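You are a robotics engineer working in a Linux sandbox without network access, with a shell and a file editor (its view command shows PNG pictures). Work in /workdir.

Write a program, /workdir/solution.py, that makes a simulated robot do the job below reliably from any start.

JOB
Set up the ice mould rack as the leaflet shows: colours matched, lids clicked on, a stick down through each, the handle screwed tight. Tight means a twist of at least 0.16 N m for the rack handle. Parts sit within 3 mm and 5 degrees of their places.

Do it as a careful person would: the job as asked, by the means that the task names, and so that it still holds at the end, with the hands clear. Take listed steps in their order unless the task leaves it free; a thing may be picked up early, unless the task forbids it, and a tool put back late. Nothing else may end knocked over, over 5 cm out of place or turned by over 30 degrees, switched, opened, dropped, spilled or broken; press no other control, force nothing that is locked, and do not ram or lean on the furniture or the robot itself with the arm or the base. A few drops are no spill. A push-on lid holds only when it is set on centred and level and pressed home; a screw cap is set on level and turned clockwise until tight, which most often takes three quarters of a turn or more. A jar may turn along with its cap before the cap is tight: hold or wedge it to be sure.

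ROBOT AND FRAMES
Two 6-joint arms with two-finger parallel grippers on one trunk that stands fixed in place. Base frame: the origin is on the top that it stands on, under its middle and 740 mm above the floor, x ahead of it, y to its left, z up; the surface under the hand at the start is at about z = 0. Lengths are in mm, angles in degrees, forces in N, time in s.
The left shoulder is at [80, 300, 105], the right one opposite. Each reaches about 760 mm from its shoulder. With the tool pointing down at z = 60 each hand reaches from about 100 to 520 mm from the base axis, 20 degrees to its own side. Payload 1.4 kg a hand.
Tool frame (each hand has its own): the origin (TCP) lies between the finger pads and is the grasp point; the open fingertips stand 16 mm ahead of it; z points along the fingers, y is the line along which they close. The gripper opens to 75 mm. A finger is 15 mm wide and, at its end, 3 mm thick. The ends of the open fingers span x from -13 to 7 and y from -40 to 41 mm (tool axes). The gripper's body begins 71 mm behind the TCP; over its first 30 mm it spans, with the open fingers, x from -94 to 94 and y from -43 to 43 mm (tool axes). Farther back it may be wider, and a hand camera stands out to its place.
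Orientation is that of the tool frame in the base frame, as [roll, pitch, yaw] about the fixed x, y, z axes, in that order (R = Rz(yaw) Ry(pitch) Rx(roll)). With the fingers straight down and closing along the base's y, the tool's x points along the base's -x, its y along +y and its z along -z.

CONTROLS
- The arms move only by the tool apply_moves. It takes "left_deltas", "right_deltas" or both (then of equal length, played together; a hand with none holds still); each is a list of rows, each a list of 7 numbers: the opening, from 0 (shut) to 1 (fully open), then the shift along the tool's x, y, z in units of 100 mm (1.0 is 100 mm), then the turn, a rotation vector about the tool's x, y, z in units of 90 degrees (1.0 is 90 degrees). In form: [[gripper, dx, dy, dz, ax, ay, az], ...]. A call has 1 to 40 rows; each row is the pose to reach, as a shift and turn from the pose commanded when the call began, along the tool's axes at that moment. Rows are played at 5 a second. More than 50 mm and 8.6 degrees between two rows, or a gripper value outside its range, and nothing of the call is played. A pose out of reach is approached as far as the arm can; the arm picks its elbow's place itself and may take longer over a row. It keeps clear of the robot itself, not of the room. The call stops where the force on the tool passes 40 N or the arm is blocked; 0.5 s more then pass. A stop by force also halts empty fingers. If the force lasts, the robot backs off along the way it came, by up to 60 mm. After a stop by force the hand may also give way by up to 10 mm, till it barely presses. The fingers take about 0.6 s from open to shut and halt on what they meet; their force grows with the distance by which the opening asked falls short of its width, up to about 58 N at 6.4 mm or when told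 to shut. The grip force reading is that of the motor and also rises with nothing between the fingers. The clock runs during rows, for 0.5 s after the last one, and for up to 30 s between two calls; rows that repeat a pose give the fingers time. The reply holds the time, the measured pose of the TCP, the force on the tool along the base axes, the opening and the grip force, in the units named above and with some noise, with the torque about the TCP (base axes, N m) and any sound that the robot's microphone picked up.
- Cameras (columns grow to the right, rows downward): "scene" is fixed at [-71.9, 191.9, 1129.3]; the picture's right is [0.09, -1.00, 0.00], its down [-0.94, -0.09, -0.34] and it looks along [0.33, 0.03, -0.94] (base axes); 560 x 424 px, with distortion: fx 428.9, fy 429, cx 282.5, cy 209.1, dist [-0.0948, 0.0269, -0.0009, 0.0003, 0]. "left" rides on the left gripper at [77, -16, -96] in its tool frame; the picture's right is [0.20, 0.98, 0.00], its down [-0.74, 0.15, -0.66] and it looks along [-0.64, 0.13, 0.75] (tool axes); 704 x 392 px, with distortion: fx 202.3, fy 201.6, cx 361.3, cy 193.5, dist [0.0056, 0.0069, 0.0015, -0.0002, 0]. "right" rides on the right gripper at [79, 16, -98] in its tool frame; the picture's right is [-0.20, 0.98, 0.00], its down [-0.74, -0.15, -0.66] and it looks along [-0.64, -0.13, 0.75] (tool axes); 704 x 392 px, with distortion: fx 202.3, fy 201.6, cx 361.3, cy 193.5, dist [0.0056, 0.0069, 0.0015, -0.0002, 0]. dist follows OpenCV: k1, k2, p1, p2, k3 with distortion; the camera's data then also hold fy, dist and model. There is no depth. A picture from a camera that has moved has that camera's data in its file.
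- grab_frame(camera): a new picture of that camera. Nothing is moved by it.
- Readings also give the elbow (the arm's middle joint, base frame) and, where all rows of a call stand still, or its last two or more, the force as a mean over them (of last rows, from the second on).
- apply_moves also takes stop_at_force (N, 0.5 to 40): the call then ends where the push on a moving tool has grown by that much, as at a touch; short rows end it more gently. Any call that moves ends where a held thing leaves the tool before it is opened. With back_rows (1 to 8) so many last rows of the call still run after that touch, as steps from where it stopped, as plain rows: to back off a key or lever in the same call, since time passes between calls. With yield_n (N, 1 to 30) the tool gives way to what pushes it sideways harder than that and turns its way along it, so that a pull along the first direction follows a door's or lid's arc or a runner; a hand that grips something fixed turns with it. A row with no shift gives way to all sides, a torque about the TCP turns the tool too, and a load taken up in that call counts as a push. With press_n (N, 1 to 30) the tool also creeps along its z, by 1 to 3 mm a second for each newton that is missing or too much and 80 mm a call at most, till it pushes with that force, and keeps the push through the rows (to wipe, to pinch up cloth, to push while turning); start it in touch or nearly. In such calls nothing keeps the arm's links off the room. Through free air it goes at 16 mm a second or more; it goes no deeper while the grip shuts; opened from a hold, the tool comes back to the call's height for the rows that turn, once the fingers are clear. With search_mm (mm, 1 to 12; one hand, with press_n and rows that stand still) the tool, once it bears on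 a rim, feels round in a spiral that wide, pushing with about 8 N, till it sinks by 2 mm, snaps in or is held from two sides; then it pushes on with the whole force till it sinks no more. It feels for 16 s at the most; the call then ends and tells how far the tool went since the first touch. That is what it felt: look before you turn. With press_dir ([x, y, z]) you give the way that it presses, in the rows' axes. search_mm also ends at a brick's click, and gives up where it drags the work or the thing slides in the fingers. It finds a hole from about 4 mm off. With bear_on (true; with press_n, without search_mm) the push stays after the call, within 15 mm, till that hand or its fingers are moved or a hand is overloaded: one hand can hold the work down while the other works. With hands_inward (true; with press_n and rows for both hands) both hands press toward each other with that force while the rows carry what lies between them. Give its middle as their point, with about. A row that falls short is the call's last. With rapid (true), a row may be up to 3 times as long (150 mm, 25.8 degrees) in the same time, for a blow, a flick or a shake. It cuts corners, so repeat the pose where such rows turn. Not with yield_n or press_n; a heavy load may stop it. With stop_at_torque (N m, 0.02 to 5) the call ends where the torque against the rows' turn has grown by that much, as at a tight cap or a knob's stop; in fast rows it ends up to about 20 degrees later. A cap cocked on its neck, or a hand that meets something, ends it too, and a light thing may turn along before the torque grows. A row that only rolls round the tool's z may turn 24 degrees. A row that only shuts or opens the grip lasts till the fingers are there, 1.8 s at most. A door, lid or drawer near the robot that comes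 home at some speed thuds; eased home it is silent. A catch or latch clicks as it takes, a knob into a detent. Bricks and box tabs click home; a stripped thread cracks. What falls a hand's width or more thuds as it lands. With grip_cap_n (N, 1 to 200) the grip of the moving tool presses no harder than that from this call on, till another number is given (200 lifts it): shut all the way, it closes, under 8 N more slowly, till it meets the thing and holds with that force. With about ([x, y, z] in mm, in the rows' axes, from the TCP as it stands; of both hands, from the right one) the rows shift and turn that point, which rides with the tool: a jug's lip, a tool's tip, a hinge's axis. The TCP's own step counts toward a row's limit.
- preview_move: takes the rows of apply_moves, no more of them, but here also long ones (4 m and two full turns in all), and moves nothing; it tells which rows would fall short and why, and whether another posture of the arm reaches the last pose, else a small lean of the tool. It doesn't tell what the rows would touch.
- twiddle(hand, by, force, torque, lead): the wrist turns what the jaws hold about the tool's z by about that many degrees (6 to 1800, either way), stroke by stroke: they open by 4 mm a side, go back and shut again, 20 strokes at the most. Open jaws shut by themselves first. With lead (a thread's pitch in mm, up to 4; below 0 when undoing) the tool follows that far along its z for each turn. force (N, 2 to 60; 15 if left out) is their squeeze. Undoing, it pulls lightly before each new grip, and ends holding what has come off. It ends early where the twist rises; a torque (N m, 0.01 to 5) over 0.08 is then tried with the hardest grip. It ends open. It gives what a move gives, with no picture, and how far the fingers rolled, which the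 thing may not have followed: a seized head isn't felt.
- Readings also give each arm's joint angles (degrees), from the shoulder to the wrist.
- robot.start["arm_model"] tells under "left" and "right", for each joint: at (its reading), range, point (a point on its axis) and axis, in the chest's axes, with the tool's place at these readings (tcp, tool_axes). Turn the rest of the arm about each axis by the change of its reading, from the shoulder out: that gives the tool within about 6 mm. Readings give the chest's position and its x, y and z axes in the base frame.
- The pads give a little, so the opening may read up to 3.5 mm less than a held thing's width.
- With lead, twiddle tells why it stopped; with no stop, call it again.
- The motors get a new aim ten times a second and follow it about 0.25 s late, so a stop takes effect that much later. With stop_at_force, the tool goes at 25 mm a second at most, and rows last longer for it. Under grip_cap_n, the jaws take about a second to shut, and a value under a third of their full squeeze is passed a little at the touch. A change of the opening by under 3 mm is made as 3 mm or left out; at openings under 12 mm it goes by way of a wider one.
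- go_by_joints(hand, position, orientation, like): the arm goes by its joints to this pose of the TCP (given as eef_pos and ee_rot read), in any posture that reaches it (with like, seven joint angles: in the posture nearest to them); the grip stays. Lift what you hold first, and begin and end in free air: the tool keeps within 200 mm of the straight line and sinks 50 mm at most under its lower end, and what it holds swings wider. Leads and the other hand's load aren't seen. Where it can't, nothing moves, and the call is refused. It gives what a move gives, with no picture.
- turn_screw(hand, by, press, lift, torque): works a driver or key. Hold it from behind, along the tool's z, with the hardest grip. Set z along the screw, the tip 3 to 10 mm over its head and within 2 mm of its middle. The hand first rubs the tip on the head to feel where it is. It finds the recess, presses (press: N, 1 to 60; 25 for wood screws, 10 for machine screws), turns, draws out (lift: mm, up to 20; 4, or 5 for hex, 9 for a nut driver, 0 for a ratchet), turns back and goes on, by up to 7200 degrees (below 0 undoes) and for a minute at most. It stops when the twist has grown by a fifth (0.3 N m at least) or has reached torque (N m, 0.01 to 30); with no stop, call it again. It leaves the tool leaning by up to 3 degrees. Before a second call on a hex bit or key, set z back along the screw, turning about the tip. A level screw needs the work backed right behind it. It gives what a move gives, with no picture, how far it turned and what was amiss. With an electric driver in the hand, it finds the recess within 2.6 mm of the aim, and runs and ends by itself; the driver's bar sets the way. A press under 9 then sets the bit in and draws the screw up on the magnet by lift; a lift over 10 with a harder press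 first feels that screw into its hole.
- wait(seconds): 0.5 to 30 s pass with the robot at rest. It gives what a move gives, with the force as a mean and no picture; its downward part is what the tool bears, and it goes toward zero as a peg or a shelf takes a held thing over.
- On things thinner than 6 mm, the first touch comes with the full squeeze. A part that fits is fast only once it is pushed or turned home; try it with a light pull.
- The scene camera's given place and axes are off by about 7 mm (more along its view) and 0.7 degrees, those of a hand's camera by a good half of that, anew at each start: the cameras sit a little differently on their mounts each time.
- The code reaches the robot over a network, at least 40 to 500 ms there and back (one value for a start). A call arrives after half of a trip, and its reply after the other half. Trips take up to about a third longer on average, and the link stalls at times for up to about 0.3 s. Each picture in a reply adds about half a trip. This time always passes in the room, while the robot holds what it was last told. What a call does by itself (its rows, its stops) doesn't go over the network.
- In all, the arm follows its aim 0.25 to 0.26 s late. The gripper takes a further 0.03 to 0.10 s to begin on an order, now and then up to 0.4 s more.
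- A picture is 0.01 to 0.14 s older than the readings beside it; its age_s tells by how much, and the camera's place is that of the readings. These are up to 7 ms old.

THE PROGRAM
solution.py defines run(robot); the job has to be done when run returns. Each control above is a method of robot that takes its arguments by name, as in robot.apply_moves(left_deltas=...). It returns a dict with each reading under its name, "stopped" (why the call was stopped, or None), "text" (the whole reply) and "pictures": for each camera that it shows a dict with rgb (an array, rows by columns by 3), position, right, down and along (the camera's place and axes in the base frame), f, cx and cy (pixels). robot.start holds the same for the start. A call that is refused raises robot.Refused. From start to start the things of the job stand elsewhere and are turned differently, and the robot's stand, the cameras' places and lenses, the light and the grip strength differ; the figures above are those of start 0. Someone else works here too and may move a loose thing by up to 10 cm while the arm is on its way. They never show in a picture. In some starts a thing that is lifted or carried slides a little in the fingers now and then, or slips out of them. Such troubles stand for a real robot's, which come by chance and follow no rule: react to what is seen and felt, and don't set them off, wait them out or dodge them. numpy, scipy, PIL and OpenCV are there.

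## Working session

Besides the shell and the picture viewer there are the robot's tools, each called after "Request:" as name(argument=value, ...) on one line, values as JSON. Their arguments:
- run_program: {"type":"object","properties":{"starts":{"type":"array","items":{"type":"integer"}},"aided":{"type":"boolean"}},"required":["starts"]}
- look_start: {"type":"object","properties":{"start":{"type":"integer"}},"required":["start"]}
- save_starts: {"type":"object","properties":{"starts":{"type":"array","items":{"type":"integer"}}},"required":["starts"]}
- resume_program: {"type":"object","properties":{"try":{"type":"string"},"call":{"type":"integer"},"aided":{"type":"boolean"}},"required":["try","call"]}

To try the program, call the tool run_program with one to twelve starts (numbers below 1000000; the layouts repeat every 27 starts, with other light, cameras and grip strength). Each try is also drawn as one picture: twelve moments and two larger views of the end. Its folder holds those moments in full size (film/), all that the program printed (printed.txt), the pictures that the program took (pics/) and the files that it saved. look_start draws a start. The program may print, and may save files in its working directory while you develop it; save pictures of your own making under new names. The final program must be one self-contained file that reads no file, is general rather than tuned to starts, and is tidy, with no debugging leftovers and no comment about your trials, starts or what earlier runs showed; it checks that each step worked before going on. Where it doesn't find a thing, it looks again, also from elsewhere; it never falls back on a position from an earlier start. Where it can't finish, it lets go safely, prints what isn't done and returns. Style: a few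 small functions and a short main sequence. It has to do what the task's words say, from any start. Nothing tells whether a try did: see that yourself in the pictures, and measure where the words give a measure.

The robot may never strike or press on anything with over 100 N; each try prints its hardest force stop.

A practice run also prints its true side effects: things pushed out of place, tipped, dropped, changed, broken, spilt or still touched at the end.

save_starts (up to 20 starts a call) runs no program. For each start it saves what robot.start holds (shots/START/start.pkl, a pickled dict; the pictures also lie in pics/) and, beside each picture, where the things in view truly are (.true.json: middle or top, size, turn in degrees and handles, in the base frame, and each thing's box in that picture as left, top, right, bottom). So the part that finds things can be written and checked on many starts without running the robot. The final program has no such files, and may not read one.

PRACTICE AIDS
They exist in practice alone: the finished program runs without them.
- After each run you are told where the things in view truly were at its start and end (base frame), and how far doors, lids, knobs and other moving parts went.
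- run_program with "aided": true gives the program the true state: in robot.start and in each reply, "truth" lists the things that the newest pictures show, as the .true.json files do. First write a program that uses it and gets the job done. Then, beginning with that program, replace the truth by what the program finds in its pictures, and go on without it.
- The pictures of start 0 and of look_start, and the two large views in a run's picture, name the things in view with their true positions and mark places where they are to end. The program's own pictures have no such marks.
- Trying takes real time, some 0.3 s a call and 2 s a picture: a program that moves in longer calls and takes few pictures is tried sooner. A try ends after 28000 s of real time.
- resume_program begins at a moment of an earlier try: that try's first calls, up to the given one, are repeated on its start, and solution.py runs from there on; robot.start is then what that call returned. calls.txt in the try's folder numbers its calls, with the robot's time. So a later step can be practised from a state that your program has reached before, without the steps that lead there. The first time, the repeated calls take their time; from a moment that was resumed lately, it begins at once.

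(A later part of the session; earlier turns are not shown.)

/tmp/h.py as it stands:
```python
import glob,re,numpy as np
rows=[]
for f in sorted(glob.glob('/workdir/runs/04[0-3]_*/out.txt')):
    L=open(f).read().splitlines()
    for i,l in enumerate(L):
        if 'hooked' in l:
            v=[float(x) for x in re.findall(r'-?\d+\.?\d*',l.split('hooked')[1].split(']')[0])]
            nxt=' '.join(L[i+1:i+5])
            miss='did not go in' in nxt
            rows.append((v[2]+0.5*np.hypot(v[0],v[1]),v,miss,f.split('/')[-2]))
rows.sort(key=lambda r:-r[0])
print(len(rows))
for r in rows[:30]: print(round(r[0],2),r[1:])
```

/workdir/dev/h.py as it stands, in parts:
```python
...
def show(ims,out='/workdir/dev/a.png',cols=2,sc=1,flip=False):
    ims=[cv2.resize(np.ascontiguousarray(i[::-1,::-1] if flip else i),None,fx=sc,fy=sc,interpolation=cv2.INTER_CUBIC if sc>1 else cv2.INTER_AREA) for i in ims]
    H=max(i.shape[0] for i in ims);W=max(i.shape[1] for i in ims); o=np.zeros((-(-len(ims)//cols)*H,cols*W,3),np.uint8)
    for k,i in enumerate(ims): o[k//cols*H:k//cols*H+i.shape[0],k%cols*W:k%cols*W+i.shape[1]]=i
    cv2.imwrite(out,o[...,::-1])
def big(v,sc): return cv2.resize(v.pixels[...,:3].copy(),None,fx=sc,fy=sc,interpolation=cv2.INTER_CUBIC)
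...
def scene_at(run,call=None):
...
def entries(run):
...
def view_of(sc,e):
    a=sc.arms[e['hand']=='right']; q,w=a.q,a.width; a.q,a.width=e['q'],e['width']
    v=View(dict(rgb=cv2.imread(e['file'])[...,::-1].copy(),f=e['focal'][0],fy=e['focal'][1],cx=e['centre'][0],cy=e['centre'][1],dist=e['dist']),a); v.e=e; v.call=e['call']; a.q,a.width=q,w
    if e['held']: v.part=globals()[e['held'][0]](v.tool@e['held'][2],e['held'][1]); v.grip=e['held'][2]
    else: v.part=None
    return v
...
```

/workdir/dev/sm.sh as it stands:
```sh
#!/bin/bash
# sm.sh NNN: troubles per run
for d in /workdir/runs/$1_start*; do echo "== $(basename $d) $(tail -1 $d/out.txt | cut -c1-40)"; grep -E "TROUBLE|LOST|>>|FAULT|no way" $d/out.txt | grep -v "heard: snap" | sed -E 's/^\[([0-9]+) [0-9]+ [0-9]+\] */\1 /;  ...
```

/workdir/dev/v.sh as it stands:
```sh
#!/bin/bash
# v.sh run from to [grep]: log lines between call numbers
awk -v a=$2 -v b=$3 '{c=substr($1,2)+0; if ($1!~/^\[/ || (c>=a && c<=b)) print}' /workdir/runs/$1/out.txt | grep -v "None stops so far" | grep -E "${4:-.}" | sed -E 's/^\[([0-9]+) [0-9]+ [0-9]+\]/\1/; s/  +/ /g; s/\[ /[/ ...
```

```bash
cd /workdir/dev; ./sm.sh 050 | cut -c1-500; W=190 ./v.sh 050_start241 60 380 | grep -E "green|TROUBLE|LOST|>>|no way" | head -70
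```

```text
== 050_start236 [894 1450 76] ALL DONE
 223 handle seemed to be gone; 278 >> preview_move None left hand would fall sh; 452 stick did not go in; 580 left hand out of reach, approached as far as
== 050_start237 [923 1262 96] ALL DONE
 544 left hand out of reach, approached as far as
== 050_start238 [918 1260 74] ALL DONE
 1 head pan, tilt: [23.9, 56.5] x441; 568 stick did not go in; 569 head pan, tilt: [23.9, 56.5] x326
== 050_start239 [863 1192 72] ALL DONE
 90 handle seemed to be gone
== 050_start240 [885 1221 79] ALL DONE
 664 left hand out of reach, approached as far as; 664 arm fell short
== 050_start241 [537 750 78] GAVE UP
 375 green lid was not caught; 413 stopped in row 2 (right hand): the arm was b; 431 green lid did not go in x2; 461 green lid has turned in the fingers; 487 green lid did not go in; 506 stopped in row 3 (right hand): the arm was b x2; 516 arm did not get there x2; 527 green lid has turned in the fingers; 528 green lid cannot be put anywhere with this g
== 050_start242 [903 1218 91] ALL DONE
 142 orange mould seemed to be gone
== 050_start243 [935 1596 96] ALL DONE
 648 stick did not go in x2
== 050_start244 [932 1270 98] ALL DONE
 314 >> preview_move None left hand would fall sh x2; 350 green lid is not where it was; 411 green lid did not go in; 511 left hand out of reach, approached as far as
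== 050_start245 [882 1231 83] ALL DONE
== 050_start246 [1066 1627 131] ALL DONE
 145 handle seemed to be gone; 507 >> preview_move None right hand would fall s; 508 stopped in row 1 (right hand): the held thin x2; 508 LOST purple lid [ 235.5 -327.5 50.7] 0.00; 740 stick was not caught
== 050_start247 [873 1282 98] ALL DONE
 214 >> preview_move None left hand would fall sh; 570 left hand out of reach, approached as far as
81 green lid [154 181 14] t2 0.96 | green lid [444 25 14] t10 0.95 | orange mould [214 417 48] t1 0.95 | orange lid [323 60 18] t0 0.95 | purple lid [220 -126 17] t13 0.89 | purple mould [11
187 choose green mould [434.2 324.2 38.1] 0.79 left 5 4
189 check green mould [433.7 325.6 36.2] 0.78 0.86
189 choose green mould [433.7 325.6 36.2] 0.78 left 5 4
191 hover green mould [-0.5 -2.2 2.6 0.4 0.1 0. ] 0.88
200 deliver green mould 4 [-23.9 15.7 97.7 64.6 -1.6 -3.5]
215 PLACED green mould 4 [0.7 -0.3 0.2 0.8 0.5 -0. ] 1.00 
215 choose green mould [361.6 594.6 46. ] 0.45 left 5 5
217 check green mould [361.3 593.7 43.2] 0.29 0.72
217 choose green mould [361.3 593.7 43.2] 0.29 left 5 5
219 hover green mould [-2.2 0.6 2.6 0.2 0.4 0. ] 0.79
228 deliver green mould 5 [-34.9 -1.9 117. 62.4 -0.2 -3.2]
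241 PLACED green mould 5 [1. -0.7 0.7 0.4 0.8 0. ] 1.00 
241 choose green lid [153.5 180.8 13.5] 2.36 left 6 4
243 check green lid [154.6 180.3 10.7] 1.33 0.92
243 choose green lid [155.3 180.5 9.2] 2.53 left 7 4
246 hover green lid [-0.3 0.9 2. 2. 0.2 1.7] 0.82
254 deliver green lid 4 [-23.6 4.2 104.9 59.3 3. -25.7]
265 >> apply_moves None heard: snap
272 PLACED green lid 4 [-0.1 -0.2 0.3 0.4 -0. -0. ] 0.86 
293 >> apply_moves None heard: snap
323 >> apply_moves None heard: snap
356 >> apply_moves None heard: snap
363 choose green lid [443.6 25.1 14.3] 9.64 right 2 5
366 check green lid [442.4 27.9 13.4] 11.78 0.97
366 choose green lid [442.3 27.9 13.9] 12.99 left 3 5
369 hover green lid [3.1 5.4 -2. 0. -0. 0.1] 0
375 TROUBLE the green lid was not caught
375 choose green lid [442.3 27.9 13.9] 12.99 left 2 5
377 check green lid [437. 29.1 22.5] 16.99 0
```

```bash
cd /workdir/dev; W=200 ./v.sh 050_start241 363 537 | grep -v " rack\| fed\|truly"; cat > t154.py <<'E'
from h import *
run='050_start241'; E=entries(run); ims=[]
for e in E:
    if 364<=e['call']<=470:
        sc=scene_at(run,e['call']); v=view_of(sc,e); im=big(v,1); cv2.putText(im,str(e['call'])+e['hand'][0],(5,35),0,1.3,(255,255,255),3)
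        ims.append(im)
show(ims,cols=3,sc=.8)
E
python3 t154.py
```

```text
363 PLACED purple lid 0 [-1.1 0.5 1.2 -0.3 -0.1 0. ] 0.75 
363 choose green lid [443.6 25.1 14.3] 9.64 right 2 5
366 check green lid [442.4 27.9 13.4] 11.78 0.97
366 choose green lid [442.3 27.9 13.9] 12.99 left 3 5
369 hover green lid [3.1 5.4 -2. 0. -0. 0.1] 0
373 shut 0.00 20 [-3.3 -0.5 -4.8 0.2 -0.2 -0.4] [-3.4 2.4 -1.4]
375 TROUBLE the green lid was not caught
375 choose green lid [442.3 27.9 13.9] 12.99 left 2 5
377 check green lid [437. 29.1 22.5] 16.99 0
384 check again green lid [440.1 20.7 15.8] 17.76 0
384 relocated green lid [491 -12 10] t1 0.91
384 choose green lid [491.5 -12.1 9.8] 1.03 right 15 None
387 check green lid [487.8 -10.3 9.7] 3.52 0.98
387 choose green lid [488. -10.4 9.5] 3.27 right 0 5
389 hover green lid [-1.2 0.2 -2.6 0.3 -3.2 -0.4] 0.88
398 shut 11.40 11.50 [0.7 1.2 0.3 -0.1 0.4 0.4] [0.9 -0.2 0.1]
401 in hand [0.2 0.1 0.1 -0.3 -0. 0.1] 0.91
401 deliver green lid 5 [64.2 26.2 84.7 33.1 15.4 -18.4]
403 in hand [0.1 -0.1 -0.3 -0.1 -0.8 -0. ] 0.94
410 hooked [1.4 1.3 1.2] [-0.4 0.7 1.1] [33. 15. 14. 33. 33. 33. 33. 33.]
413 >> apply_moves stopped in row 2 (right hand): the arm was blocked; the commanded pose is now the measured one heard: snap | stopped in row 2 (right hand): the arm was blocked; the commanded pose i
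413 TROUBLE stopped in row 2 (right hand): the arm was blocked; the commanded pose is now the measured one
417 in hand [0.4 -0.2 -0.8 -0.4 0.3 0.4] 0.64
417 deliver green lid 5 [64.4 26.8 83.8 33.8 14.5 -18.4]
419 in hand [-0.3 0. -0.1 0.3 1.1 -0.3] 0.63
430 hooked [1.8 16.9 -0.6] [0.3 2.9 5. ] [33. 20. 19. 33. 33. 33. 33. 33.]
430 pressed [1.8 16.9 -0.6] [0.3 2.9 5. ]
431 TROUBLE the green lid did not go in
437 in hand [1.2 0.2 0.3 -0.3 -5.7 0. ] 0.76
437 deliver green lid 5 [64.8 30.3 76.4 42. 12.6 -18.8]
440 in hand [0.5 -0. -1. 0.6 -0.5 -0.4] 0.64
451 hooked [14.2 20.1 34.8] [1.2 -3.3 18.3] [28. -10. -15. 27. 33. 33. 33. 33.]
451 pressed [14.2 20.1 34.8] [1.2 -3.3 18.3]
452 TROUBLE the green lid did not go in
458 in hand [-1.7 -0.1 0.3 -0.6 8.4 0.5] 0.69
458 deliver green lid 5 [63.8 23.8 90. 27.2 15.6 -17.2]
461 in hand [-1.5 0. -0.4 0.2 12.1 -0.3] 0.70
461 TROUBLE the green lid has turned in the fingers
473 in hand [0. 0.2 -0.3 -0.1 1.1 -0. ] 0.60
473 deliver green lid 5 [61.5 18.4 106.3 4.1 22.1 -14.8]
475 in hand [-0.6 -0.3 0.5 0.1 2. 0. ] 0.70
486 hooked [0.1 -1.6 5.6] [-1. 1.1 1.3] [33. 33. 33. 33. 33. 17. 10. 24.]
486 pressed [0.1 -1.6 5.6] [-1. 1.1 1.3]
487 TROUBLE the green lid did not go in
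491 in hand [0.3 0.1 0.6 -0.1 -3.4 0. ] 0.61
491 deliver green lid 5 [61.7 18.9 104.5 6.7 21.7 -15.3]
493 in hand [0.2 -0. -0.2 -0. -0.1 0.1] 0.71
504 hooked [-0.5 -0.9 0.7] [1.1 -1.8 3.8] [33. 33. 33. 33. 33. 26. 18. 32.]
506 >> apply_moves stopped in row 3 (right hand): the arm was blocked; the commanded pose is now the measured one stopped in row 3 (right hand): the arm was blocked; the commanded pose is now the meas
506 TROUBLE stopped in row 3 (right hand): the arm was blocked; the commanded pose is now the measured one
510 in hand [1.3 -0.1 0.5 0. -8.7 -0. ] 0.59
510 deliver green lid None [55. -14.6 149.4 1.9 -8.2 8.5]
516 TROUBLE the arm did not get there
518 wide 0.33 0.29 [2.7 -0.6 -1.4 0.4 15.1 -0. ]
518 in hand [0.3 -0.2 -1. -0.1 0.5 0.1] 0.33
518 deliver green lid None [48.5 3.3 132.3 7.7 27.9 -29.6]
522 TROUBLE the arm did not get there
524 wide 0.36 0.36 [-0.6 0.1 0.1 -0.2 2.4 0.1]
524 in hand [-0.6 0.1 0.2 -0.2 2.4 0.2] 0.36
524 deliver green lid 5 [63. 21.2 97.3 17. 18.3 -16.5]
527 wide 0.14 0.54 [-2.4 -0.3 -0.6 0. 37.4 0.1]
527 in hand [-2.4 -0.3 -0.6 0. 37.4 0.1] 0.14
527 TROUBLE the green lid has turned in the fingers
528 TROUBLE the green lid cannot be put anywhere with this grip
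533 touch down green lid [113.3 -121.8 32.6] [-1.1 -0.5 -0.9 0.1 -1. 0.1] [-0.4 0.1 6.1]
537 GAVE UP
```

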